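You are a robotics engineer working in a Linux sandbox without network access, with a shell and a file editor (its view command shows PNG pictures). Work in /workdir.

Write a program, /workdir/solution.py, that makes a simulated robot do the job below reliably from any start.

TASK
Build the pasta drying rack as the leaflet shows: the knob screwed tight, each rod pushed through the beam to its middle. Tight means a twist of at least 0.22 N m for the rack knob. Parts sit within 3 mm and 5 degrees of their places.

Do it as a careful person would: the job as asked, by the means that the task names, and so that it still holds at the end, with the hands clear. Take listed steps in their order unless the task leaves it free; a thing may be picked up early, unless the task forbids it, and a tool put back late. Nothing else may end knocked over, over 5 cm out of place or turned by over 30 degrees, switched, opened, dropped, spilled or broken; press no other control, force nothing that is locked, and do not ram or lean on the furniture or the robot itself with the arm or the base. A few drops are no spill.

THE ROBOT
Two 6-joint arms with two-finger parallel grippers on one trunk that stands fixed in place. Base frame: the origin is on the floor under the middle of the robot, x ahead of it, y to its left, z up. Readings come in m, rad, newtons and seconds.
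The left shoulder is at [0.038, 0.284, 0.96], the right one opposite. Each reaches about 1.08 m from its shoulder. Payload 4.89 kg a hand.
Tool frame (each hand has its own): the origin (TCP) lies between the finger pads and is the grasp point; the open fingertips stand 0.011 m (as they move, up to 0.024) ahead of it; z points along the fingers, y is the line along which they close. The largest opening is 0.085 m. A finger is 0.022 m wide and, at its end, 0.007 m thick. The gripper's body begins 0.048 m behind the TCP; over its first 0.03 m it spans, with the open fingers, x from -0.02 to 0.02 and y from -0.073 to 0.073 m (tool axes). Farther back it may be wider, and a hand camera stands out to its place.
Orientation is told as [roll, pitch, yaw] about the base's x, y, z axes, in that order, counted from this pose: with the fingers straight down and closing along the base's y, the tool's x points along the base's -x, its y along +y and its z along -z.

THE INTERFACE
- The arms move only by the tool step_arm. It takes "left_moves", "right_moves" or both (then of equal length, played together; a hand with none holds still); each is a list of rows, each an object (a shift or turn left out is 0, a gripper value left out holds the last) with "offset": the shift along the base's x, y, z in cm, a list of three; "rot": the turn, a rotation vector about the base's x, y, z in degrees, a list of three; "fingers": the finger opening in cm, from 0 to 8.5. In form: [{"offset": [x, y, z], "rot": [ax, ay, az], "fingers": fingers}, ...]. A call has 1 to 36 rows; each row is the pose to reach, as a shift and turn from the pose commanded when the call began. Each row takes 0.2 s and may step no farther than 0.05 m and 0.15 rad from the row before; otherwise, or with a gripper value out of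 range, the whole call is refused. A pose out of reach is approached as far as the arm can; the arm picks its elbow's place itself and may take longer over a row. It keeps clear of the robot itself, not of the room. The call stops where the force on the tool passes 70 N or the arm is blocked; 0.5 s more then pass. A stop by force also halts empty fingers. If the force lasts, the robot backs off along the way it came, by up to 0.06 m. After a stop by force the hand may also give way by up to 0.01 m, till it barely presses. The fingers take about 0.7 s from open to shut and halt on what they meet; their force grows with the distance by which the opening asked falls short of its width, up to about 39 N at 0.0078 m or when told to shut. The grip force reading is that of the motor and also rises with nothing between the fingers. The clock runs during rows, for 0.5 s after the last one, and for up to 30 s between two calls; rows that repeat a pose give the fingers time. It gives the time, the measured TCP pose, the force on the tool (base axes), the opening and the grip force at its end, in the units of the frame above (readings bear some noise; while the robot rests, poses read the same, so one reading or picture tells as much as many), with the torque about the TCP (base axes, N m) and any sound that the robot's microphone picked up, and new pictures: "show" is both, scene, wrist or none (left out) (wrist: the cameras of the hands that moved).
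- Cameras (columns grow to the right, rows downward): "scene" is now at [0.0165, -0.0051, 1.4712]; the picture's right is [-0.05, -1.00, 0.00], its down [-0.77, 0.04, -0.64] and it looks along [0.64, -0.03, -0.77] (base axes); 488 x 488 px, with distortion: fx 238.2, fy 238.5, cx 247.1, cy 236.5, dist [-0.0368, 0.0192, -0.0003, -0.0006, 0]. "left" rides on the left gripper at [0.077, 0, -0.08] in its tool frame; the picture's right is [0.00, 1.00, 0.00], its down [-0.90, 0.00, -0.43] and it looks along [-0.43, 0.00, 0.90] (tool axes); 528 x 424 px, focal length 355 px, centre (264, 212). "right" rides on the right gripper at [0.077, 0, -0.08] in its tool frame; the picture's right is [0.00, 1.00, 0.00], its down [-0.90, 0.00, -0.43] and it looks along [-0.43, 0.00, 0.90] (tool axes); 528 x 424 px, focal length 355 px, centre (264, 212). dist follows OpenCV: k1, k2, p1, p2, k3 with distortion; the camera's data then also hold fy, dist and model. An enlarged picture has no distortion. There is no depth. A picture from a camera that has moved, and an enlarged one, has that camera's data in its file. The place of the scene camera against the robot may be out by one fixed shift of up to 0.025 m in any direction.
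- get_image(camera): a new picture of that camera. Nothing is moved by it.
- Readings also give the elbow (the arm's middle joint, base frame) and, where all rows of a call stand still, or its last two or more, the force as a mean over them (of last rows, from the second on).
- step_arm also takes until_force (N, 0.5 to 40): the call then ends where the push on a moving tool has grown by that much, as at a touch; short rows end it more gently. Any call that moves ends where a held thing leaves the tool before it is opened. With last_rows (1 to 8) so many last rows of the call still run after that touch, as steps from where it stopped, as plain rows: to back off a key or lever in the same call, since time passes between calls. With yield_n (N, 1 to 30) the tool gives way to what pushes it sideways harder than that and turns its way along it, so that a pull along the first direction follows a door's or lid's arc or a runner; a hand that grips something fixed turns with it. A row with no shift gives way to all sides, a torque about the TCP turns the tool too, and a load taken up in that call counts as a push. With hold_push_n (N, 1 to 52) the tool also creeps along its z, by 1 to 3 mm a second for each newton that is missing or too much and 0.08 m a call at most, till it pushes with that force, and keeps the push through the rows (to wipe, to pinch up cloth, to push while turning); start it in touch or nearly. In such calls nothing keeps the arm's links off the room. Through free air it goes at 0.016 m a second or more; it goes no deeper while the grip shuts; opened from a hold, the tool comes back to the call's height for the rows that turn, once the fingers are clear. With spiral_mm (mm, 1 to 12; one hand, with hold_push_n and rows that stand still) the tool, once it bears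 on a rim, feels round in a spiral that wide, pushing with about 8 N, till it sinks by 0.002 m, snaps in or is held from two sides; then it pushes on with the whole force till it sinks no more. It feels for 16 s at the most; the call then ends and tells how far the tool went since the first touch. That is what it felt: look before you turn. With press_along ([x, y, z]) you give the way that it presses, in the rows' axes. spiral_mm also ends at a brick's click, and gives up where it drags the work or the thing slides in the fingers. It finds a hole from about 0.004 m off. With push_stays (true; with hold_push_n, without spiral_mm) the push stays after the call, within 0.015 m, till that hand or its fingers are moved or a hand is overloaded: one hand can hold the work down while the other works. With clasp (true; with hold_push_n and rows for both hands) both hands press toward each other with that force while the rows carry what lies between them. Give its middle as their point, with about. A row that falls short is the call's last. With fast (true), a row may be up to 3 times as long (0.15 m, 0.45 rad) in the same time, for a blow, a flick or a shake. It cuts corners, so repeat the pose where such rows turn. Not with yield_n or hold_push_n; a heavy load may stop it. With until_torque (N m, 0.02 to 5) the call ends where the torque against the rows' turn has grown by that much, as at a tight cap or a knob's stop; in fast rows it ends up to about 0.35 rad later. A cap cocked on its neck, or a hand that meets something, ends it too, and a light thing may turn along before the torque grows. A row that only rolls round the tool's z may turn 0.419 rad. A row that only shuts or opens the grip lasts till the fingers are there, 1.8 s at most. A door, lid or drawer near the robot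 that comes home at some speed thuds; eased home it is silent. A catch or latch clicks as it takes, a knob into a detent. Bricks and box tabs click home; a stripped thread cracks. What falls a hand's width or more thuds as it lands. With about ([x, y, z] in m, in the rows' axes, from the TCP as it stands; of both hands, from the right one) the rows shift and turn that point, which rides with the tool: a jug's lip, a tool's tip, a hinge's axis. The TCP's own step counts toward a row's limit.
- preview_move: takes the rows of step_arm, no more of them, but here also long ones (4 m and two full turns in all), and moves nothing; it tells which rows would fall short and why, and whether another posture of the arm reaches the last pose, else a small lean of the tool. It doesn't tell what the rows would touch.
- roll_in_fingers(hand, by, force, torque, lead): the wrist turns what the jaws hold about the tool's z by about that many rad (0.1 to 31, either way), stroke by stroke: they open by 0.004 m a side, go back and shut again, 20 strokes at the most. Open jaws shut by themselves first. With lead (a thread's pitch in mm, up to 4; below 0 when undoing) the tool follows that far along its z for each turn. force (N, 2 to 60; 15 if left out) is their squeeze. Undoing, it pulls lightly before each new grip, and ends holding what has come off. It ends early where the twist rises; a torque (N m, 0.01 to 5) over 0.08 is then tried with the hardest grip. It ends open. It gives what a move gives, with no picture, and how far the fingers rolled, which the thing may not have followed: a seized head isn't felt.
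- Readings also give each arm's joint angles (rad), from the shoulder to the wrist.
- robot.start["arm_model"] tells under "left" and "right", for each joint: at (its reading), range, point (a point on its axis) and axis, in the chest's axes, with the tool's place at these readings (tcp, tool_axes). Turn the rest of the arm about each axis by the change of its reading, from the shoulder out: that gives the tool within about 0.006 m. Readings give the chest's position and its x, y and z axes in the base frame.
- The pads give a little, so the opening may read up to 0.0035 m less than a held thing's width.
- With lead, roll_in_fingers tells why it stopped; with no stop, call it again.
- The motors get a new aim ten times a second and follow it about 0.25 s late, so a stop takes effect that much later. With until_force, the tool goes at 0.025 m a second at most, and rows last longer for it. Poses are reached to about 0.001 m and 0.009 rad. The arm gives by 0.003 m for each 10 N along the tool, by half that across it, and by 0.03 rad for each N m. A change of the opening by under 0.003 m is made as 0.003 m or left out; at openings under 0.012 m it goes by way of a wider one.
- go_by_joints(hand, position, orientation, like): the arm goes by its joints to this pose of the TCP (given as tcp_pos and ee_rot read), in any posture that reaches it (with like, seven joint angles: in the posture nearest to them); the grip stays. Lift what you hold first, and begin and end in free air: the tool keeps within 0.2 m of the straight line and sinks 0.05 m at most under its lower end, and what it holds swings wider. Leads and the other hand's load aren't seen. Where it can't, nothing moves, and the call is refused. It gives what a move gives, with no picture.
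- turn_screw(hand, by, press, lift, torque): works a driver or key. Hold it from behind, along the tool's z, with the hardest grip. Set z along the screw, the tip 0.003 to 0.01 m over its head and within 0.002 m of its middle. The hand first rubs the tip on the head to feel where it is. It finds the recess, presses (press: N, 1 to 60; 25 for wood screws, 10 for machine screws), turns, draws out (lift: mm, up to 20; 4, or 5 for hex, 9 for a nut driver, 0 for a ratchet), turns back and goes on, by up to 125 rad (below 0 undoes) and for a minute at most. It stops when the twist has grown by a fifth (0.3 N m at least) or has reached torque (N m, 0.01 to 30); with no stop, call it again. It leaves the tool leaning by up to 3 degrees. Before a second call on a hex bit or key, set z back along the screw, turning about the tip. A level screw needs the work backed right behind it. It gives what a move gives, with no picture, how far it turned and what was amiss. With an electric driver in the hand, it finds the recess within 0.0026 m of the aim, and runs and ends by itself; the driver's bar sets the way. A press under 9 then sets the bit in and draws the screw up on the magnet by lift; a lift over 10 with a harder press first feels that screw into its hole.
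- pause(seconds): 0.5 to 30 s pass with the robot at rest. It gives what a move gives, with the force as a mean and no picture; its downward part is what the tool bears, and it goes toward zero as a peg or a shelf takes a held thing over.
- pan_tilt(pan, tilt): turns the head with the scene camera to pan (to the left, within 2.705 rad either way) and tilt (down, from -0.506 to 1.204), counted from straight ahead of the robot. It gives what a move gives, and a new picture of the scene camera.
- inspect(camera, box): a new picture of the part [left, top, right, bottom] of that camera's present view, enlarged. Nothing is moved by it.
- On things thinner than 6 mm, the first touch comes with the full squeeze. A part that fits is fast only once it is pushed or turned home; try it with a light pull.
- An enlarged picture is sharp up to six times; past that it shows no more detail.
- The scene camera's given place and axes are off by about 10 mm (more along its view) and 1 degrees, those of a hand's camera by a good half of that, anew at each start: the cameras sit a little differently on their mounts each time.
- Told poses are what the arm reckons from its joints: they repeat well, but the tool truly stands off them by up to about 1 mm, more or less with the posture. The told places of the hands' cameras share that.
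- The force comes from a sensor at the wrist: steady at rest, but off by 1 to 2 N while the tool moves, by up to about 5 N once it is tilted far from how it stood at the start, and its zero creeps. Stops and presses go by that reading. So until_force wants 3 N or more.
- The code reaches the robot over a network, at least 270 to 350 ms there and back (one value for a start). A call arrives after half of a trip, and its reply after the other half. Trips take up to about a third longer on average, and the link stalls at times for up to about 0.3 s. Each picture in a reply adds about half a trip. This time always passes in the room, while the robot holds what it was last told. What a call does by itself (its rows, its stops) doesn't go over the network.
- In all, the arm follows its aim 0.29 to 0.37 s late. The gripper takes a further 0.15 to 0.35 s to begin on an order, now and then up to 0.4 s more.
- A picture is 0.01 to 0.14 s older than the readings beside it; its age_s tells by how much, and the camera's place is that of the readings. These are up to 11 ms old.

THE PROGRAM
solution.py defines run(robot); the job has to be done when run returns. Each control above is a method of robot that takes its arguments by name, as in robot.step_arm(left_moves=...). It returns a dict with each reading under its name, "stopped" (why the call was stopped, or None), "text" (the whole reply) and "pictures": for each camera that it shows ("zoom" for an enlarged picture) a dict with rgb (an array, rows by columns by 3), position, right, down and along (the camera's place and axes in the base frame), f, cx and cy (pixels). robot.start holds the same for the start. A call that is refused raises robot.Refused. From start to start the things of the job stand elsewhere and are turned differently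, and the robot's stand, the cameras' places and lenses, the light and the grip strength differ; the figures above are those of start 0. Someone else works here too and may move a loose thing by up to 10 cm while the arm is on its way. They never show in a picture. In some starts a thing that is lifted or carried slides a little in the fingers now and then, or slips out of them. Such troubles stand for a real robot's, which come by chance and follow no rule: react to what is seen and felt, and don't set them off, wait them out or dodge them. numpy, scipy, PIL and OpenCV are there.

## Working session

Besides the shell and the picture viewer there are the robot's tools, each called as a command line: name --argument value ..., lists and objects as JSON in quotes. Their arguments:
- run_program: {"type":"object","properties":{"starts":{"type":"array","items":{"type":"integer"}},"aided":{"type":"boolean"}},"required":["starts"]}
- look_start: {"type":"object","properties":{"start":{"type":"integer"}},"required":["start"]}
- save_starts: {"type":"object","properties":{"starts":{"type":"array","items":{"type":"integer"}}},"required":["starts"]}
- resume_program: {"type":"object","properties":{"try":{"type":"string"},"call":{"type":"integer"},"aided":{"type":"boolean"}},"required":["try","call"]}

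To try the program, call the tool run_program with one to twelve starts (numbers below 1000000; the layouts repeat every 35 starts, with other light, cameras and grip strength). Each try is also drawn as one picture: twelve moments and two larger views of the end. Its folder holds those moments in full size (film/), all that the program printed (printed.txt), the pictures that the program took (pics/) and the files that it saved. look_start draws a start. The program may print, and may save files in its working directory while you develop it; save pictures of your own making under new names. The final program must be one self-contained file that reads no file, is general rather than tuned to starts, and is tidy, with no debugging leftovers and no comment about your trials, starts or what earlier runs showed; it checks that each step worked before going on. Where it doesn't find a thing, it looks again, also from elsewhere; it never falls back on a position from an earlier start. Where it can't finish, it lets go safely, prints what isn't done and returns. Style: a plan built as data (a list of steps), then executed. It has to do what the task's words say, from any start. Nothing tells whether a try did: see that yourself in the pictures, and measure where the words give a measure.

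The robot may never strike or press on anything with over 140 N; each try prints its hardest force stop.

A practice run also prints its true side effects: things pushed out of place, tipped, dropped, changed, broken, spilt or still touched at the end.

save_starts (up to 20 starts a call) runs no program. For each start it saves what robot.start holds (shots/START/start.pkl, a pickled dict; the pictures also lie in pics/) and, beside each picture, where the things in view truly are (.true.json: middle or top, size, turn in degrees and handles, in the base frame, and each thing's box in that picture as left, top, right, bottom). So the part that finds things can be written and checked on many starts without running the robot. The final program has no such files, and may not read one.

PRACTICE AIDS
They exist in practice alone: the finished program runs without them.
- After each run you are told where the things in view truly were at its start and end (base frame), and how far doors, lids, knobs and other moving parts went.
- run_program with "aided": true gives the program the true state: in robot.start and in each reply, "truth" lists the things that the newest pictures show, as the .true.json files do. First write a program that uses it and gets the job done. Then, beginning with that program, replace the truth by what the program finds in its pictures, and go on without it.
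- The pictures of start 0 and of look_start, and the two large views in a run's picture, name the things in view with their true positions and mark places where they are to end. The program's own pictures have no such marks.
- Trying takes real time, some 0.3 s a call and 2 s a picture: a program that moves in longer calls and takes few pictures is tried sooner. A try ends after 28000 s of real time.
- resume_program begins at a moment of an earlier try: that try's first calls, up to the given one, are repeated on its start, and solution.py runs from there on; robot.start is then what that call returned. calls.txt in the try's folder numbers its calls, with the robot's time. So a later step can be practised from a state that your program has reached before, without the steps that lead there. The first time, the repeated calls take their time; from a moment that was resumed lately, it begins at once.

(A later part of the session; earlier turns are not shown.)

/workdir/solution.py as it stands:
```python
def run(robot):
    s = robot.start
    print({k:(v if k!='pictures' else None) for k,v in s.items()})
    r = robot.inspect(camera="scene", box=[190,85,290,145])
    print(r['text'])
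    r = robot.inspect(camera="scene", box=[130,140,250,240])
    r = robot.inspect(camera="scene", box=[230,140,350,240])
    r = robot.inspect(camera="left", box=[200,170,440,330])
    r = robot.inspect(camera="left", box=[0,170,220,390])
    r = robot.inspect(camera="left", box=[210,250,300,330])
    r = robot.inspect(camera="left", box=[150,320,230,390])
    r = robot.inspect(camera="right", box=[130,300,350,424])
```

View /workdir/runs/002_start0/pics/001_zoom.png

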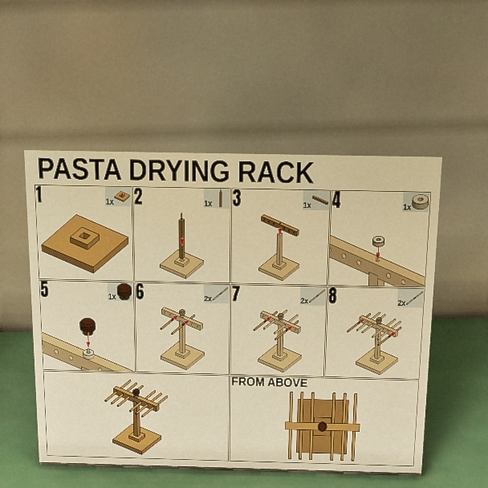

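View /workdir/runs/002_start0/film.png

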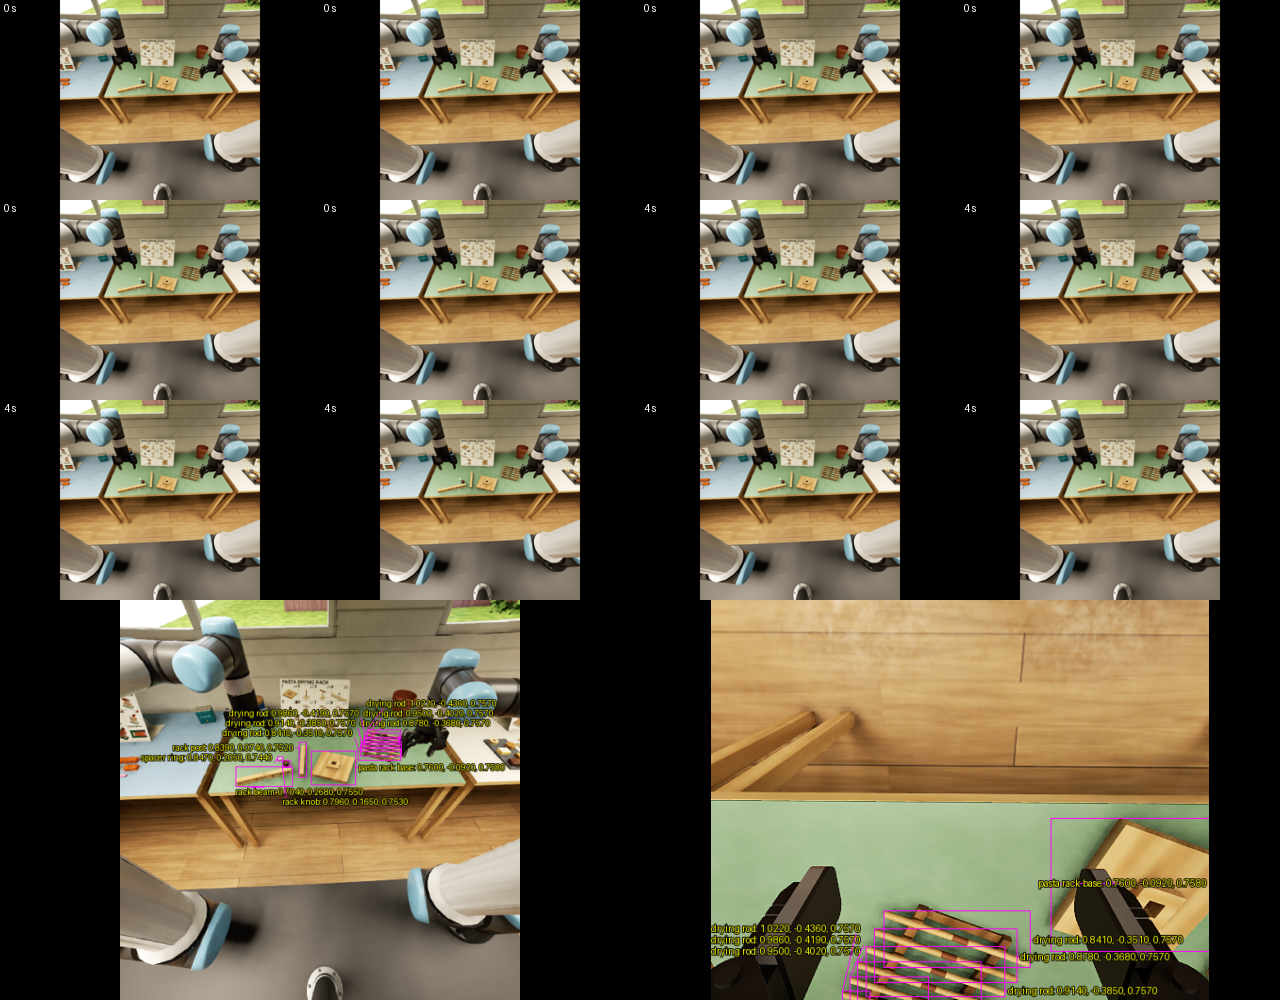

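View /workdir/runs/002_start0/pics/004_zoom.png

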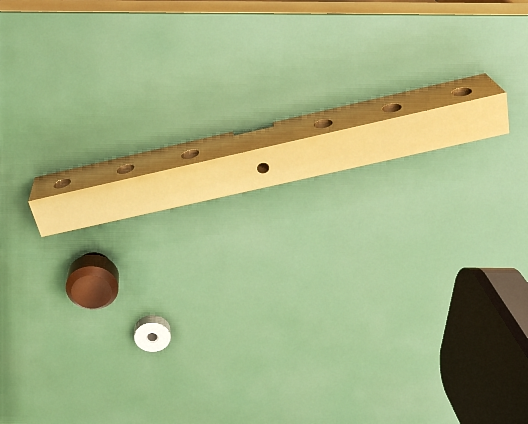

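View /workdir/runs/002_start0/pics/005_zoom.png

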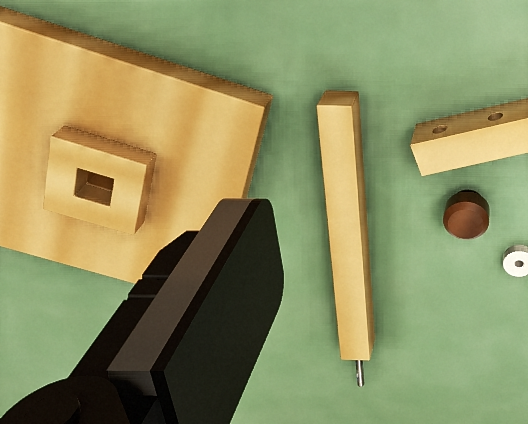

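View /workdir/runs/002_start0/pics/008_zoom.png

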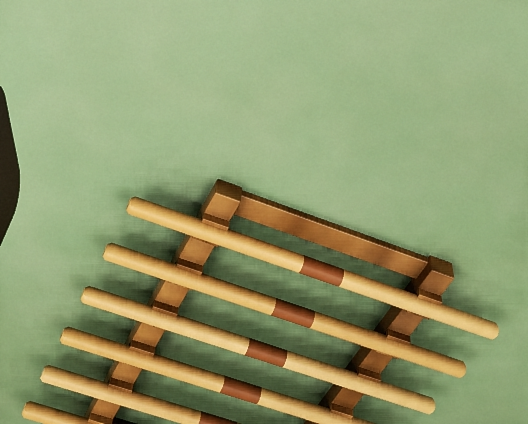

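```bash
cd /workdir; python3 -c "
import json,pickle,numpy as np
from PIL import Image
ims=[]
for s in range(20):
    d=pickle.load(open(f'shots/{s}/start.pkl','rb'))
    t=json.load(open(f'shots/{s}/pics/000_scene.true.json'))['things']
    print('---',s,d['left_tcp_pos'],d['right_tcp_pos'],d['left_ee_rot'],d['chest position'],d['head pan, tilt'], {k:(p['rgb'].shape,p['f']) for k,p in d['pictures'].items()})
    rods=[x for x in t if x['name']=='drying rod']
    for x in t:
        if x['name']!='drying rod': print('  ',x['name'],x['centre'],x['size'],x['yaw'],x['tilt'],x['foot_top_z'])
    print('   rods',len(rods),rods[0]['centre'],rods[-1]['centre'],rods[0]['size'],rods[0]['yaw'])
    ims.append(Image.fromarray(d['pictures']['scene']['rgb']))
W=max(i.size[0] for i in ims)
M=Image.new('RGB',(4*400,5*250))
for k,i in enumerate(ims):
    w,h=i.size
    M.paste(i.crop((w//2-200,40,w//2+200,290)),((k%4)*400,(k//4)*250))
M.save('pics/m.png')
"
```

```text
--- 0 [0.5637, 0.2012, 1.0907] [0.5119, -0.3525, 1.0335] [0.0, 0.0, 0.0] [0.0001, 0.0, 0.96] [-0.051, 0.874] {'scene': ((488, 488, 3), 238.2), 'right': ((424, 528, 3), 355.1), 'left': ((424, 528, 3), 355.1)}
   pasta rack base [0.76, -0.092, 0.758] [0.19, 0.19, 0.036] -21.0 0 [0.74, 0.776]
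   rack post [0.839, 0.074, 0.752] [0.024, 0.024, 0.277] -92.0 90 [0.74, 0.764]
   rack beam [0.704, 0.268, 0.755] [0.28, 0.026, 0.03] 105.0 0 [0.74, 0.77]
   spacer ring [0.847, 0.205, 0.744] [0.024, 0.024, 0.009] -158.0 0 [0.74, 0.749]
   rack knob [0.796, 0.165, 0.753] [0.034, 0.034, 0.027] -165.0 0 [0.74, 0.767]
   rods 6 [0.841, -0.351, 0.757] [1.022, -0.436, 0.757] [0.01, 0.01, 0.24] -25.0
--- 1 [0.5562, 0.0689, 1.0229] [0.6302, -0.4844, 1.0491] [0.0, 0.0, -0.002] [0.0, -0.0001, 0.96] [-0.213, 0.785] {'scene': ((488, 488, 3), 193.0), 'right': ((424, 528, 3), 355.1), 'left': ((424, 528, 3), 355.1)}
   pasta rack base [0.904, -0.128, 0.758] [0.19, 0.19, 0.036] 7.0 0 [0.74, 0.776]
   rack post [0.878, 0.055, 0.752] [0.024, 0.024, 0.277] -88.0 90 [0.74, 0.764]
   rack beam [0.844, 0.122, 0.755] [0.28, 0.026, 0.03] -5.0 0 [0.74, 0.77]
   spacer ring [0.763, 0.228, 0.744] [0.024, 0.024, 0.009] -43.0 0 [0.74, 0.749]
   rack knob [0.862, 0.244, 0.753] [0.034, 0.034, 0.027] -83.0 0 [0.74, 0.767]
   rod rest [0.901, -0.407, 0.748] [0.156, 0.25, 0.017] -67.0 0 [0.74, 0.757]
   rods 6 [0.808, -0.446, 0.757] [0.993, -0.368, 0.757] [0.01, 0.01, 0.24] 23.0
--- 2 [0.6078, 0.1623, 1.0794] [0.5006, -0.3973, 1.0334] [0.0, 0.0, 0.0] [-0.0, -0.0, 0.9601] [-0.058, 0.571] {'scene': ((488, 488, 3), 226.2), 'right': ((424, 528, 3), 355.1), 'left': ((424, 528, 3), 355.1)}
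   pasta rack base [0.983, -0.13, 0.758] [0.19, 0.19, 0.036] -90.0 0 [0.74, 0.776]
   rack post [0.894, 0.067, 0.752] [0.024, 0.024, 0.277] -92.0 90 [0.74, 0.764]
   rack beam [0.858, 0.117, 0.755] [0.28, 0.026, 0.03] -2.0 0 [0.74, 0.77]
   spacer ring [0.8, -0.125, 0.744] [0.024, 0.024, 0.009] 141.0 0 [0.74, 0.749]
   rack knob [0.805, 0.179, 0.753] [0.034, 0.034, 0.027] -167.0 0 [0.74, 0.767]
   rod rest [0.841, -0.395, 0.748] [0.156, 0.25, 0.017] -96.0 0 [0.74, 0.757]
   rods 6 [0.741, -0.384, 0.757] [0.94, -0.406, 0.757] [0.01, 0.01, 0.24] -6.0
--- 3 [0.5372, 0.1589, 1.0673] [0.6196, -0.3843, 1.0387] [0.0, 0.0, 0.0] [0.0002, 0.0001, 0.9601] [-0.042, 0.796] {'scene': ((488, 488, 3), 232.3), 'right': ((424, 528, 3), 355.1), 'left': ((424, 528, 3), 355.1)}
   pasta rack base [0.821, -0.024, 0.758] [0.19, 0.19, 0.036] 85.0 0 [0.74, 0.776]
   rack post [0.912, 0.132, 0.752] [0.024, 0.024, 0.277] -79.0 90 [0.74, 0.764]
   rack beam [0.791, 0.391, 0.755] [0.28, 0.026, 0.03] -5.0 0 [0.74, 0.77]
   spacer ring [0.905, 0.303, 0.744] [0.024, 0.024, 0.009] -42.0 0 [0.74, 0.749]
   rack knob [0.794, 0.214, 0.753] [0.034, 0.034, 0.027] -133.0 0 [0.74, 0.767]
   rod rest [0.851, -0.355, 0.748] [0.156, 0.25, 0.017] -90.0 0 [0.74, 0.757]
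   rods 6 [0.751, -0.354, 0.757] [0.951, -0.355, 0.757] [0.01, 0.01, 0.24] 0.0
--- 4 [0.5479, 0.1179, 1.0693] [0.5133, -0.3645, 1.0867] [-0.002, 0.0, 0.0] [-0.0, -0.0, 0.9598] [-0.215, 0.768] {'scene': ((488, 488, 3), 235.0), 'right': ((424, 528, 3), 355.1), 'left': ((424, 528, 3), 355.1)}
   pasta rack base [0.8, -0.142, 0.758] [0.19, 0.19, 0.036] -105.0 0 [0.74, 0.776]
   rack post [0.815, 0.015, 0.752] [0.024, 0.024, 0.277] -95.0 90 [0.74, 0.764]
   rack beam [0.817, 0.106, 0.755] [0.28, 0.026, 0.03] -165.0 0 [0.74, 0.77]
   spacer ring [0.775, 0.209, 0.744] [0.024, 0.024, 0.009] 155.0 0 [0.74, 0.749]
   rack knob [0.911, 0.232, 0.753] [0.034, 0.034, 0.027] 29.0 0 [0.74, 0.767]
   rod rest [0.795, -0.427, 0.748] [0.156, 0.25, 0.017] -74.0 0 [0.74, 0.757]
   rods 6 [0.698, -0.456, 0.757] [0.89, -0.399, 0.757] [0.01, 0.01, 0.24] 16.0
--- 5 [0.5345, 0.1679, 1.0113] [0.5336, -0.4101, 1.0068] [0.002, 0.002, 0.0] [-0.0001, -0.0002, 0.9599] [-0.079, 0.787] {'scene': ((488, 488, 3), 200.8), 'right': ((424, 528, 3), 355.1), 'left': ((424, 528, 3), 355.1)}
   pasta rack base [0.9, -0.06, 0.758] [0.19, 0.19, 0.036] -95.0 0 [0.74, 0.776]
   rack post [0.858, 0.1, 0.752] [0.024, 0.024, 0.277] -90.0 90 [0.74, 0.764]
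   rack beam [0.904, 0.292, 0.755] [0.28, 0.026, 0.03] -97.0 0 [0.74, 0.77]
   spacer ring [0.666, 0.243, 0.744] [0.024, 0.024, 0.009] 52.0 0 [0.74, 0.749]
   rack knob [0.723, -0.019, 0.753] [0.034, 0.034, 0.027] 35.0 0 [0.74, 0.767]
   rod rest [0.83, -0.367, 0.748] [0.156, 0.25, 0.017] -97.0 0 [0.74, 0.757]
   rods 6 [0.73, -0.355, 0.757] [0.929, -0.378, 0.757] [0.01, 0.01, 0.24] -7.0
--- 6 [0.5245, 0.1976, 1.0699] [0.5475, -0.3798, 1.0728] [0.0, 0.0, -0.001] [0.0001, 0.0001, 0.9599] [0.019, 0.73] {'scene': ((488, 488, 3), 229.8), 'right': ((424, 528, 3), 355.1), 'left': ((424, 528, 3), 355.1)}
   pasta rack base [0.85, -0.059, 0.758] [0.19, 0.19, 0.036] 139.0 0 [0.74, 0.776]
   rack post [0.808, 0.145, 0.752] [0.024, 0.024, 0.277] -85.0 90 [0.74, 0.764]
   rack beam [0.776, 0.201, 0.755] [0.28, 0.026, 0.03] -2.0 0 [0.74, 0.77]
   spacer ring [0.955, 0.216, 0.744] [0.024, 0.024, 0.009] -16.0 0 [0.74, 0.749]
   rack knob [0.815, 0.325, 0.753] [0.034, 0.034, 0.027] 175.0 0 [0.74, 0.767]
   rods 6 [0.867, -0.39, 0.757] [1.055, -0.32, 0.757] [0.01, 0.01, 0.24] 21.0
--- 7 [0.6049, 0.0766, 1.0197] [0.6203, -0.3675, 1.0016] [0.0, 0.0, 0.0] [-0.0002, 0.0, 0.9602] [-0.065, 0.6] {'scene': ((488, 488, 3), 248.6), 'right': ((424, 528, 3), 355.1), 'left': ((424, 528, 3), 355.1)}
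   pasta rack base [0.857, -0.112, 0.758] [0.19, 0.19, 0.036] 65.0 0 [0.74, 0.776]
   rack post [0.967, 0.046, 0.752] [0.024, 0.024, 0.277] -90.0 90 [0.74, 0.764]
   rack beam [1.027, 0.238, 0.755] [0.28, 0.026, 0.03] 80.0 0 [0.74, 0.77]
   spacer ring [0.842, 0.264, 0.744] [0.024, 0.024, 0.009] -118.0 0 [0.74, 0.749]
   rack knob [0.744, 0.151, 0.753] [0.034, 0.034, 0.027] -148.0 0 [0.74, 0.767]
   rod rest [0.824, -0.417, 0.748] [0.156, 0.25, 0.017] -91.0 0 [0.74, 0.757]
   rods 6 [0.723, -0.416, 0.757] [0.923, -0.418, 0.757] [0.01, 0.01, 0.24] -1.0
--- 8 [0.5293, 0.1845, 1.0304] [0.3889, -0.6452, 1.002] [0.0, 0.0, 0.0] [0.0001, 0.0001, 0.96] [-0.044, 0.693] {'scene': ((488, 488, 3), 247.0), 'right': ((424, 528, 3), 355.1), 'left': ((424, 528, 3), 355.1)}
   pasta rack base [0.822, -0.031, 0.758] [0.19, 0.19, 0.036] -83.0 0 [0.74, 0.776]
   rack post [0.885, 0.121, 0.752] [0.024, 0.024, 0.277] -91.0 90 [0.74, 0.764]
   rack beam [0.795, 0.297, 0.755] [0.28, 0.026, 0.03] 98.0 0 [0.74, 0.77]
   rack knob [0.715, 0.343, 0.753] [0.034, 0.034, 0.027] 103.0 0 [0.74, 0.767]
   rods 6 [0.71, -0.377, 0.757] [0.908, -0.352, 0.757] [0.01, 0.01, 0.24] 7.0
--- 9 [0.622, 0.1344, 0.9878] [0.5514, -0.2676, 1.032] [0.0, 0.0, 0.0] [0.0, -0.0001, 0.9601] [-0.023, 0.97] {'scene': ((488, 488, 3), 238.9), 'right': ((424, 528, 3), 355.1), 'left': ((424, 528, 3), 355.1)}
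   pasta rack base [0.778, -0.047, 0.758] [0.19, 0.19, 0.036] 70.0 0 [0.74, 0.776]
   rack post [0.832, 0.109, 0.752] [0.024, 0.024, 0.277] -93.0 90 [0.74, 0.764]
   rack beam [0.837, 0.164, 0.755] [0.28, 0.026, 0.03] 0.0 0 [0.74, 0.77]
   spacer ring [0.907, 0.36, 0.744] [0.024, 0.024, 0.009] 21.0 0 [0.74, 0.749]
   rack knob [0.76, 0.335, 0.753] [0.034, 0.034, 0.027] -28.0 0 [0.74, 0.767]
   rod rest [0.793, -0.315, 0.748] [0.156, 0.25, 0.017] -86.0 0 [0.74, 0.757]
   rods 6 [0.693, -0.322, 0.757] [0.893, -0.309, 0.757] [0.01, 0.01, 0.24] 4.0
--- 10 [0.5713, 0.226, 0.987] [0.6247, -0.2854, 1.053] [0.0, -0.002, 0.0] [-0.0, -0.0, 0.9601] [0.087, 0.688] {'scene': ((488, 488, 3), 224.1), 'right': ((424, 528, 3), 355.1), 'left': ((424, 528, 3), 355.1)}
   pasta rack base [0.886, -0.005, 0.758] [0.19, 0.19, 0.036] 52.0 0 [0.74, 0.776]
   rack post [0.896, 0.16, 0.752] [0.024, 0.024, 0.277] -89.0 90 [0.74, 0.764]
   rack beam [0.827, 0.272, 0.755] [0.28, 0.026, 0.03] -24.0 0 [0.74, 0.77]
   rack knob [0.807, 0.423, 0.753] [0.034, 0.034, 0.027] 122.0 0 [0.74, 0.767]
   rod rest [0.847, -0.293, 0.748] [0.156, 0.25, 0.017] -91.0 0 [0.74, 0.757]
   rods 6 [0.746, -0.291, 0.757] [0.946, -0.296, 0.757] [0.01, 0.01, 0.24] -1.0
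--- 11 [0.6088, 0.2806, 1.027] [0.5923, -0.3461, 1.0878] [0.0, -0.002, -0.001] [-0.0001, 0.0, 0.9598] [-0.037, 0.691] {'scene': ((488, 488, 3), 223.9), 'right': ((424, 528, 3), 355.1), 'left': ((424, 528, 3), 355.1)}
   pasta rack base [0.789, -0.003, 0.758] [0.19, 0.19, 0.036] 63.0 0 [0.74, 0.776]
   rack post [0.841, 0.158, 0.752] [0.024, 0.024, 0.277] -90.0 90 [0.74, 0.764]
   rack beam [0.844, 0.229, 0.755] [0.28, 0.026, 0.03] 172.0 0 [0.74, 0.77]
   spacer ring [1.005, 0.045, 0.744] [0.024, 0.024, 0.009] -158.0 0 [0.74, 0.749]
   rack knob [0.775, 0.348, 0.753] [0.034, 0.034, 0.027] -53.0 0 [0.74, 0.767]
   rods 6 [0.792, -0.296, 0.757] [0.991, -0.316, 0.757] [0.01, 0.01, 0.24] -6.0
--- 12 [0.579, 0.1365, 1.0374] [0.6139, -0.41, 1.0566] [-0.002, 0.002, 0.002] [-0.0001, 0.0002, 0.9602] [-0.089, 0.887] {'scene': ((488, 488, 3), 250.9), 'right': ((424, 528, 3), 355.1), 'left': ((424, 528, 3), 355.1)}
   pasta rack base [0.906, -0.021, 0.758] [0.19, 0.19, 0.036] -1.0 0 [0.74, 0.776]
   rack post [0.889, 0.133, 0.752] [0.024, 0.024, 0.277] -91.0 90 [0.74, 0.764]
   rack beam [0.652, 0.047, 0.755] [0.28, 0.026, 0.03] -92.0 0 [0.74, 0.77]
   spacer ring [0.92, 0.334, 0.744] [0.024, 0.024, 0.009] 100.0 0 [0.74, 0.749]
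   rack knob [0.668, 0.264, 0.753] [0.034, 0.034, 0.027] 4.0 0 [0.74, 0.767]
   rod rest [0.83, -0.368, 0.748] [0.156, 0.25, 0.017] -74.0 0 [0.74, 0.757]
   rods 6 [0.733, -0.397, 0.757] [0.925, -0.34, 0.757] [0.01, 0.01, 0.24] 16.0
--- 13 [0.5365, 0.1637, 1.0063] [0.579, -0.278, 1.0227] [0.0, 0.0, 0.0] [0.0001, -0.0001, 0.9601] [-0.061, 0.611] {'scene': ((488, 488, 3), 195.6), 'right': ((424, 528, 3), 355.1), 'left': ((424, 528, 3), 355.1)}
   pasta rack base [0.893, -0.08, 0.758] [0.19, 0.19, 0.036] -99.0 0 [0.74, 0.776]
   rack post [0.84, 0.09, 0.752] [0.024, 0.024, 0.277] -101.0 90 [0.74, 0.764]
   rack beam [0.93, 0.377, 0.755] [0.28, 0.026, 0.03] 84.0 0 [0.74, 0.77]
   spacer ring [0.842, 0.223, 0.744] [0.024, 0.024, 0.009] -17.0 0 [0.74, 0.749]
   rack knob [0.688, 0.182, 0.753] [0.034, 0.034, 0.027] -97.0 0 [0.74, 0.767]
   rod rest [0.8, -0.363, 0.748] [0.156, 0.25, 0.017] -79.0 0 [0.74, 0.757]
   rods 6 [0.702, -0.382, 0.757] [0.898, -0.345, 0.757] [0.01, 0.01, 0.24] 11.0
--- 14 [0.5369, 0.162, 1.0794] [0.5777, -0.2908, 1.0563] [-0.002, 0.0, 0.002] [-0.0, 0.0002, 0.96] [0.009, 0.752] {'scene': ((488, 488, 3), 195.8), 'right': ((424, 528, 3), 355.1), 'left': ((424, 528, 3), 355.1)}
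   pasta rack base [0.9, -0.003, 0.758] [0.19, 0.19, 0.036] 55.0 0 [0.74, 0.776]
   rack post [0.877, 0.187, 0.752] [0.024, 0.024, 0.277] -78.0 90 [0.74, 0.764]
   rack beam [0.785, 0.43, 0.755] [0.28, 0.026, 0.03] 26.0 0 [0.74, 0.77]
   spacer ring [0.666, 0.256, 0.744] [0.024, 0.024, 0.009] 93.0 0 [0.74, 0.749]
   rack knob [0.71, -0.018, 0.753] [0.034, 0.034, 0.027] 101.0 0 [0.74, 0.767]
   rod rest [0.788, -0.324, 0.748] [0.156, 0.25, 0.017] -95.0 0 [0.74, 0.757]
   rods 6 [0.688, -0.316, 0.757] [0.888, -0.332, 0.757] [0.01, 0.01, 0.24] -5.0
--- 15 [0.6797, 0.2126, 1.0345] [0.6939, -0.3951, 1.0479] [0.0, 0.0, 0.0] [-0.0, 0.0001, 0.9599] [0.007, 0.545] {'scene': ((488, 488, 3), 197.5), 'right': ((424, 528, 3), 355.1), 'left': ((424, 528, 3), 355.1)}
   pasta rack base [0.867, -0.024, 0.758] [0.19, 0.19, 0.036] 85.0 0 [0.74, 0.776]
   rack post [0.844, 0.123, 0.752] [0.024, 0.024, 0.277] -89.0 90 [0.74, 0.764]
   rack beam [0.878, 0.22, 0.755] [0.28, 0.026, 0.03] -13.0 0 [0.74, 0.77]
   spacer ring [0.676, 0.212, 0.744] [0.024, 0.024, 0.009] 4.0 0 [0.74, 0.749]
   rack knob [0.823, 0.354, 0.753] [0.034, 0.034, 0.027] 49.0 0 [0.74, 0.767]
   rod rest [0.821, -0.354, 0.748] [0.156, 0.25, 0.017] -75.0 0 [0.74, 0.757]
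   rods 6 [0.724, -0.381, 0.757] [0.917, -0.328, 0.757] [0.01, 0.01, 0.24] 15.0
--- 16 [0.6012, 0.2773, 0.9918] [0.5784, -0.3324, 1.0404] [-0.002, 0.0, 0.0] [-0.0001, -0.0001, 0.96] [-0.059, 0.796] {'scene': ((488, 488, 3), 241.0), 'right': ((424, 528, 3), 355.1), 'left': ((424, 528, 3), 355.1)}
   pasta rack base [0.856, 0.065, 0.758] [0.19, 0.19, 0.036] -3.0 0 [0.74, 0.776]
   rack post [0.905, 0.223, 0.752] [0.024, 0.024, 0.277] -90.0 90 [0.74, 0.764]
   rack beam [0.85, 0.294, 0.755] [0.28, 0.026, 0.03] -7.0 0 [0.74, 0.77]
   spacer ring [1.036, 0.398, 0.744] [0.024, 0.024, 0.009] -57.0 0 [0.74, 0.749]
   rack knob [0.714, 0.097, 0.753] [0.034, 0.034, 0.027] -27.0 0 [0.74, 0.767]
   rod rest [0.905, -0.244, 0.748] [0.156, 0.25, 0.017] -62.0 0 [0.74, 0.757]
   rods 6 [0.816, -0.291, 0.757] [0.993, -0.197, 0.757] [0.01, 0.01, 0.24] 28.0
--- 17 [0.5242, 0.2, 1.0858] [0.6228, -0.2673, 1.0178] [0.0, 0.0, 0.0] [0.0002, 0.0001, 0.96] [0.035, 0.613] {'scene': ((488, 488, 3), 265.0), 'right': ((424, 528, 3), 355.1), 'left': ((424, 528, 3), 355.1)}
   pasta rack base [0.91, 0.051, 0.758] [0.19, 0.19, 0.036] -114.0 0 [0.74, 0.776]
   rack post [0.846, 0.208, 0.752] [0.024, 0.024, 0.277] -91.0 90 [0.74, 0.764]
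   rack beam [0.682, 0.004, 0.755] [0.28, 0.026, 0.03] -94.0 0 [0.74, 0.77]
   spacer ring [0.787, 0.406, 0.744] [0.024, 0.024, 0.009] -13.0 0 [0.74, 0.749]
   rack knob [0.872, 0.341, 0.753] [0.034, 0.034, 0.027] 95.0 0 [0.74, 0.767]
   rod rest [0.814, -0.255, 0.748] [0.156, 0.25, 0.017] -79.0 0 [0.74, 0.757]
   rods 6 [0.715, -0.274, 0.757] [0.911, -0.237, 0.757] [0.01, 0.01, 0.24] 11.0
--- 18 [0.5573, 0.0529, 1.0439] [0.57, -0.3879, 1.0903] [0.004, 0.002, -0.002] [0.0, 0.0002, 0.96] [-0.237, 0.719] {'scene': ((488, 488, 3), 199.8), 'right': ((424, 528, 3), 355.1), 'left': ((424, 528, 3), 355.1)}
   pasta rack base [0.913, -0.154, 0.758] [0.19, 0.19, 0.036] 158.0 0 [0.74, 0.776]
   rack post [0.875, 0.001, 0.752] [0.024, 0.024, 0.277] -89.0 90 [0.74, 0.764]
   rack beam [0.94, 0.096, 0.755] [0.28, 0.026, 0.03] 0.0 0 [0.74, 0.77]
   spacer ring [0.766, 0.051, 0.744] [0.024, 0.024, 0.009] 162.0 0 [0.74, 0.749]
   rack knob [0.895, 0.268, 0.753] [0.034, 0.034, 0.027] 72.0 0 [0.74, 0.767]
   rod rest [0.846, -0.445, 0.748] [0.156, 0.25, 0.017] -68.0 0 [0.74, 0.757]
   rods 6 [0.753, -0.483, 0.757] [0.938, -0.407, 0.757] [0.01, 0.01, 0.24] 22.0
--- 19 [0.6115, 0.1719, 1.0557] [0.5609, -0.3367, 1.0007] [0.0, 0.002, 0.0] [0.0, -0.0, 0.9601] [-0.171, 0.658] {'scene': ((488, 488, 3), 266.6), 'right': ((424, 528, 3), 355.1), 'left': ((424, 528, 3), 355.1)}
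   pasta rack base [0.827, -0.057, 0.758] [0.19, 0.19, 0.036] -3.0 0 [0.74, 0.776]
   rack post [0.822, 0.08, 0.752] [0.024, 0.024, 0.277] -93.0 90 [0.74, 0.764]
   rack beam [0.823, 0.158, 0.755] [0.28, 0.026, 0.03] 1.0 0 [0.74, 0.77]
   spacer ring [0.834, 0.204, 0.744] [0.024, 0.024, 0.009] -71.0 0 [0.74, 0.749]
   rack knob [0.801, 0.295, 0.753] [0.034, 0.034, 0.027] 48.0 0 [0.74, 0.767]
   rod rest [0.783, -0.37, 0.748] [0.156, 0.25, 0.017] -92.0 0 [0.74, 0.757]
   rods 6 [0.683, -0.367, 0.757] [0.882, -0.374, 0.757] [0.01, 0.01, 0.24] -2.0
```

View /workdir/pics/m.png

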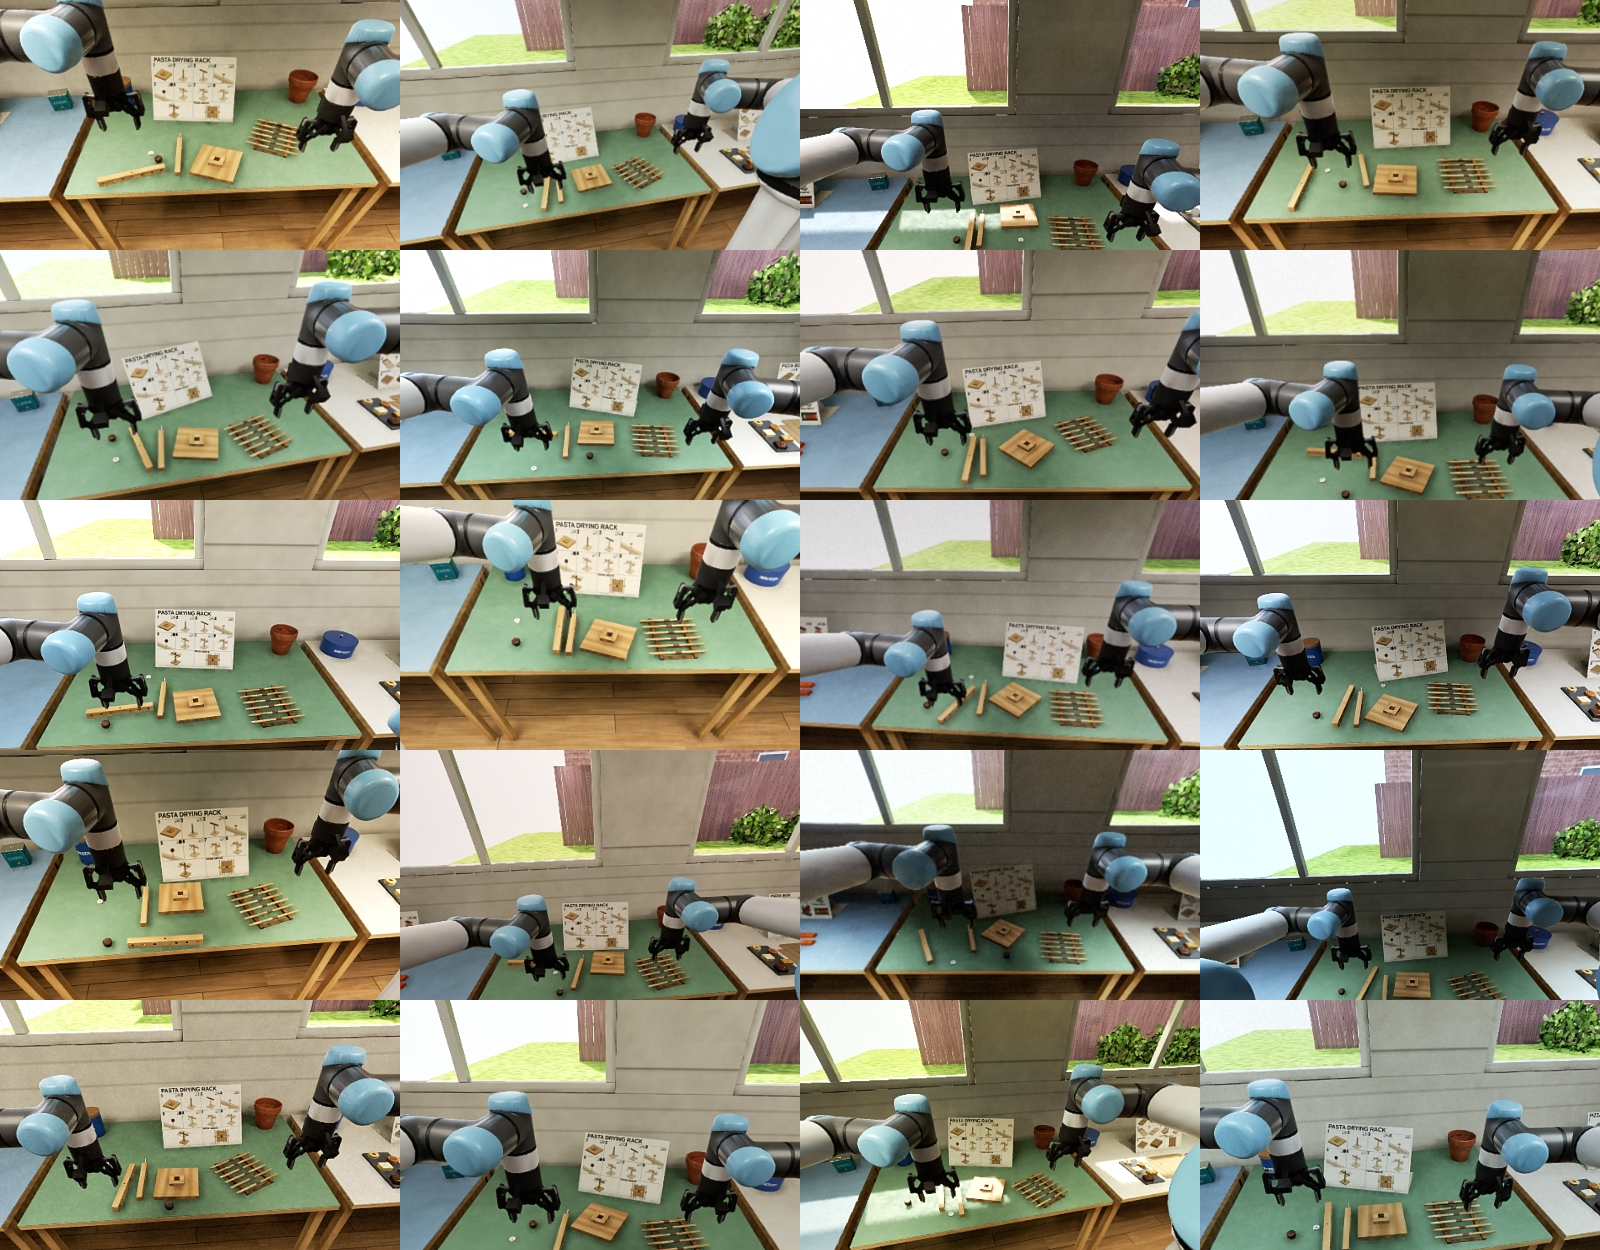

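```bash
mkdir -p /workdir/dev && cd /workdir/dev && cat > lib0.py <<'EOF'
import numpy as np, pickle, cv2
from scipy.spatial.transform import Rotation as Rot
R0=np.diag([-1.,1.,-1.])
def rv(v): return Rot.from_rotvec(v).as_matrix()
def Rx(a): return rv([np.radians(a),0,0])
def Ry(a): return rv([0,np.radians(a),0])
def Rz(a): return rv([0,0,np.radians(a)])
class Bot:
    def __init__(s,robot):
        s.r=robot; s.last=robot.start; s.n=0; s.log=[]
    def pose(s,h):
        return np.array(s.last[h+'_tcp_pos']), Rot.from_euler('xyz',s.last[h+'_ee_rot']).as_matrix()@R0
    def rows(s,h,p,R,step=0.04,rstep=0.13):
        p0,Ra=s.pose(h); d=np.array(p)-p0; w=Rot.from_matrix(R@Ra.T).as_rotvec()
        n=max(1,int(np.ceil(max(np.linalg.norm(d)/step,np.linalg.norm(w)/rstep))))
        return [dict(offset=(d*100*k/n).tolist(),rot=np.degrees(w*k/n).tolist()) for k in range(1,n+1)]
    def go(s,h,p,R=None,f=None,step=0.04,**kw):
        if R is None: R=s.pose(h)[1]
        rows=s.rows(h,p,R,step)
        if f is not None:
            for r in rows: r['fingers']=f*100
        s.last=s.r.step_arm(**{h+'_moves':rows[:36]},**kw)
        pp,RR=s.pose(h)
        print(h,'go',np.round(p,4),'err',np.round((pp-p)*1000,1),np.round(np.degrees(Rot.from_matrix(RR@R.T).as_rotvec()),2),s.last['stopped'],'F',s.last[h+'_wrist_force'],'q',s.last[h+'_joint angles'])
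        return s.last
    def grip(s,h,f):
        s.last=s.r.step_arm(**{h+'_moves':[dict(fingers=f*100)]})
        print(h,'grip',f,s.last[h+'_opening'],s.last[h+'_grip_force'],s.last['stopped'])
    def pic(s,cam,box=None,name=None):
        r=s.r.get_image(camera=cam) if box is None else s.r.inspect(camera=cam,box=[int(b) for b in box])
        P=list(r['pictures'].values())[0]
        s.n+=1
        pickle.dump(dict(pic=P,last={k:v for k,v in s.last.items() if k!='pictures'},truth=r.get('truth')),open(f'p{s.n:03d}_{name or cam}.pkl','wb'))
        return P
    def zoom_at(s,cam,P,X,half):
        d=np.array(X)-np.array(P['position']); z=d@P['along']
        u=P['cx']+P['f']*(d@P['right'])/z; v=P['cy']+P['f']*(d@P['down'])/z
        hw=half*P['f']/z; hh=hw*424/528
        return s.pic(cam,[max(0,u-hw),max(0,v-hh),min(528,u+hw),min(424,v+hh)],'zoom')
def look_pose(target,dist,R):
    c=np.array([0.077,0,-0.08]); a=np.array([-0.43,0,0.903])
    return np.array(target)-R@(c+a*dist)
EOF
cat lib0.py > ../solution.py; cat >> ../solution.py <<'EOF'
def run(robot):
    b=Bot(robot)
    b.go('right',[0.45,-0.55,1.1])
    R=Rz(-10)@Ry(-95)@R0
    b.go('left',[0.85,0.05,0.98],R)
    P=b.pic('left')
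    for box in ([130,60,400,280],[130,100,270,210],[250,100,400,220],[130,180,270,290],[250,180,400,300]):
        b.pic('left',box)
EOF
```

```text
(no output)
```

run_program --starts '[0]' --aided true

```text
start 0: the program ran to its end; ended at 9 s after 8 calls; force stops 0; side effects: none; picture: runs/003_start0/film.png
truly, at the start (base frame, m): pasta rack base middle [0.76, -0.092, 0.758], turned -21.0 degrees; rack post middle [0.839, 0.074, 0.752], turned -92.0 degrees; rack beam middle [0.704, 0.268, 0.755], turned 105.0 degrees; spacer ring middle [0.847, 0.205, 0.744], turned -158.0 degrees; drying rod middle [0.841, -0.351, 0.757], turned -25.0 degrees; drying rod middle [0.878, -0.368, 0.757], turned -25.0 degrees; drying rod middle [0.914, -0.385, 0.757], turned -25.0 degrees; drying rod middle [0.95, -0.402, 0.757], turned -25.0 degrees; drying rod middle [0.986, -0.419, 0.757], turned -25.0 degrees; drying rod middle [1.022, -0.436, 0.757], turned -25.0 degrees; rack knob middle [0.796, 0.165, 0.753], turned -165.0 degrees
truly, at the end (base frame, m): pasta rack base middle [0.76, -0.092, 0.758], turned -21.0 degrees; rack post middle [0.839, 0.074, 0.752], turned -92.0 degrees; drying rod middle [0.841, -0.351, 0.757], turned -25.0 degrees; drying rod middle [0.878, -0.368, 0.757], turned -25.0 degrees; drying rod middle [0.914, -0.385, 0.757], turned -25.0 degrees; drying rod middle [0.95, -0.402, 0.757], turned -25.0 degrees; drying rod middle [0.986, -0.419, 0.757], turned -25.0 degrees; drying rod middle [1.022, -0.436, 0.757], turned -25.0 degrees; leaflet middle [1.193, -0.003, 0.873], turned -96.0 degrees
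right go [ 0.45 -0.55  1.1 ] err [-0.4  0.2  0.3] [ 0.23 -0.11  0.  ] None F [-0.3, 0.2, -0.1] q [-0.654, -0.244, 0.0, 1.892, 1.648, 1.569, -0.654]
left go [0.85 0.05 0.98] err [-0.3 -0.2  0.2] [ 0.02  0.08 -0.03] None F [-2.2, -3.8, 1.6] q [0.326, 1.096, 0.0, 1.323, 4.077, 1.721, -0.012]
```

```bash
cd /workdir; ls runs/003_start0 runs/003_start0/pics; cat > dev/mont.py <<'EOF'
import sys
from PIL import Image, ImageDraw
out=sys.argv[1]; cols=int(sys.argv[2]); fs=sys.argv[3:]
ims=[Image.open(f).convert('RGB') for f in fs]
w=max(i.size[0] for i in ims); h=max(i.size[1] for i in ims)
M=Image.new('RGB',(w*cols,h*((len(ims)+cols-1)//cols)))
for k,i in enumerate(ims):
    ImageDraw.Draw(i).text((2,2),fs[k].split('/')[-1],fill=(255,0,255))
    M.paste(i,((k%cols)*w,(k//cols)*h))
M.save(out)
EOF
python3 dev/mont.py pics/m.png 3 runs/003_start0/pics/00[3-8]*.png
```

```text
runs/003_start0:
calls.txt
film
film.png
p001_left.pkl
p002_left.pkl
p003_left.pkl
p004_left.pkl
p005_left.pkl
p006_left.pkl
pics
printed.txt
solution.py

runs/003_start0/pics:
000_left.json
000_left.png
000_right.json
000_right.png
000_scene.json
000_scene.png
004_left.json
004_left.png
005_zoom.json
005_zoom.png
006_zoom.json
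006_zoom.png
007_zoom.json
007_zoom.png
008_zoom.json
008_zoom.png
009_zoom.json
009_zoom.png
```

View /workdir/pics/m.png

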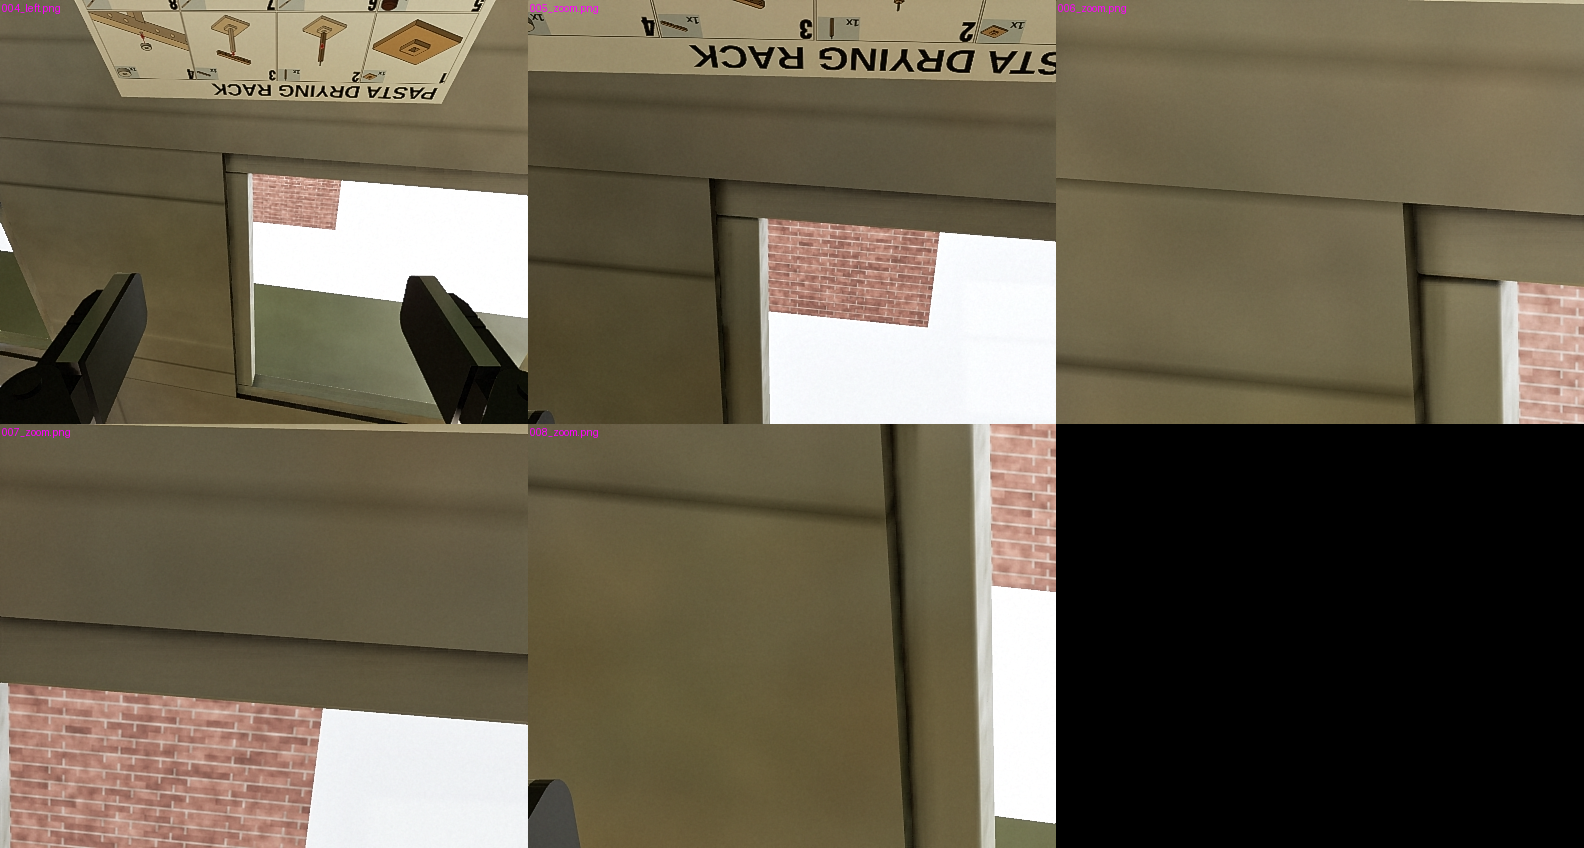

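```bash
cd /workdir/dev; cat lib0.py > ../solution.py; cat >> ../solution.py <<'EOF'
def run(robot):
    b=Bot(robot)
    b.go('right',[0.45,-0.55,1.1])
    R=Rz(-6)@Ry(-45)@R0
    b.go('left',look_pose([1.193,-0.003,0.873],0.36,R),R)
    P=b.pic('left')
    for box in ([90,40,270,185],[260,40,440,185],[90,130,270,275],[260,130,440,275],[120,220,270,340],[260,220,410,340]):
        b.pic('left',box)
EOF
```

```text
(no output)
```

run_program --starts '[0]' --aided true

```text
start 0: the program ran to its end; ended at 9 s after 9 calls; force stops 0; side effects: none; picture: runs/004_start0/film.png
truly, at the start (base frame, m): pasta rack base middle [0.76, -0.092, 0.758], turned -21.0 degrees; rack post middle [0.839, 0.074, 0.752], turned -92.0 degrees; rack beam middle [0.704, 0.268, 0.755], turned 105.0 degrees; spacer ring middle [0.847, 0.205, 0.744], turned -158.0 degrees; drying rod middle [0.841, -0.351, 0.757], turned -25.0 degrees; drying rod middle [0.878, -0.368, 0.757], turned -25.0 degrees; drying rod middle [0.914, -0.385, 0.757], turned -25.0 degrees; drying rod middle [0.95, -0.402, 0.757], turned -25.0 degrees; drying rod middle [0.986, -0.419, 0.757], turned -25.0 degrees; drying rod middle [1.022, -0.436, 0.757], turned -25.0 degrees; rack knob middle [0.796, 0.165, 0.753], turned -165.0 degrees
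truly, at the end (base frame, m): pasta rack base middle [0.76, -0.092, 0.758], turned -21.0 degrees; rack post middle [0.839, 0.074, 0.752], turned -92.0 degrees; rack beam middle [0.704, 0.268, 0.755], turned 105.0 degrees; spacer ring middle [0.847, 0.205, 0.744], turned -158.0 degrees; drying rod middle [0.841, -0.351, 0.757], turned -25.0 degrees; drying rod middle [0.878, -0.368, 0.757], turned -25.0 degrees; drying rod middle [0.914, -0.385, 0.757], turned -25.0 degrees; drying rod middle [0.95, -0.402, 0.757], turned -25.0 degrees; drying rod middle [0.986, -0.419, 0.757], turned -25.0 degrees; drying rod middle [1.022, -0.436, 0.757], turned -25.0 degrees; rack knob middle [0.796, 0.165, 0.753], turned -165.0 degrees; leaflet middle [1.193, -0.003, 0.873], turned -96.0 degrees
right go [ 0.45 -0.55  1.1 ] err [-0.4  0.2  0.3] [ 0.23 -0.11  0.  ] None F [-0.3, 0.2, -0.1] q [-0.654, -0.244, 0.0, 1.892, 1.648, 1.569, -0.654]
left go [0.9659 0.0209 0.9913] err [ 0.2  0.  -0.6] [0.32 0.28 0.09] None F [-0.4, -2.1, 0.2] q [0.316, 1.03, 0.0, 0.759, 2.559, 1.723, 0.148]
```

```bash
cd /workdir; python3 - <<'EOF'
import glob
from PIL import Image
fs=sorted(glob.glob('runs/004_start0/pics/*.png'))[3:]
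print(fs)
M=Image.new('RGB',(528*3,424*3))
for k,f in enumerate(fs):
    M.paste(Image.open(f).rotate(180),((k%3)*528,(k//3)*424))
M.save('pics/m.png')
EOF
```

```text
['runs/004_start0/pics/004_left.png', 'runs/004_start0/pics/005_zoom.png', 'runs/004_start0/pics/006_zoom.png', 'runs/004_start0/pics/007_zoom.png', 'runs/004_start0/pics/008_zoom.png', 'runs/004_start0/pics/009_zoom.png', 'runs/004_start0/pics/010_zoom.png']
```

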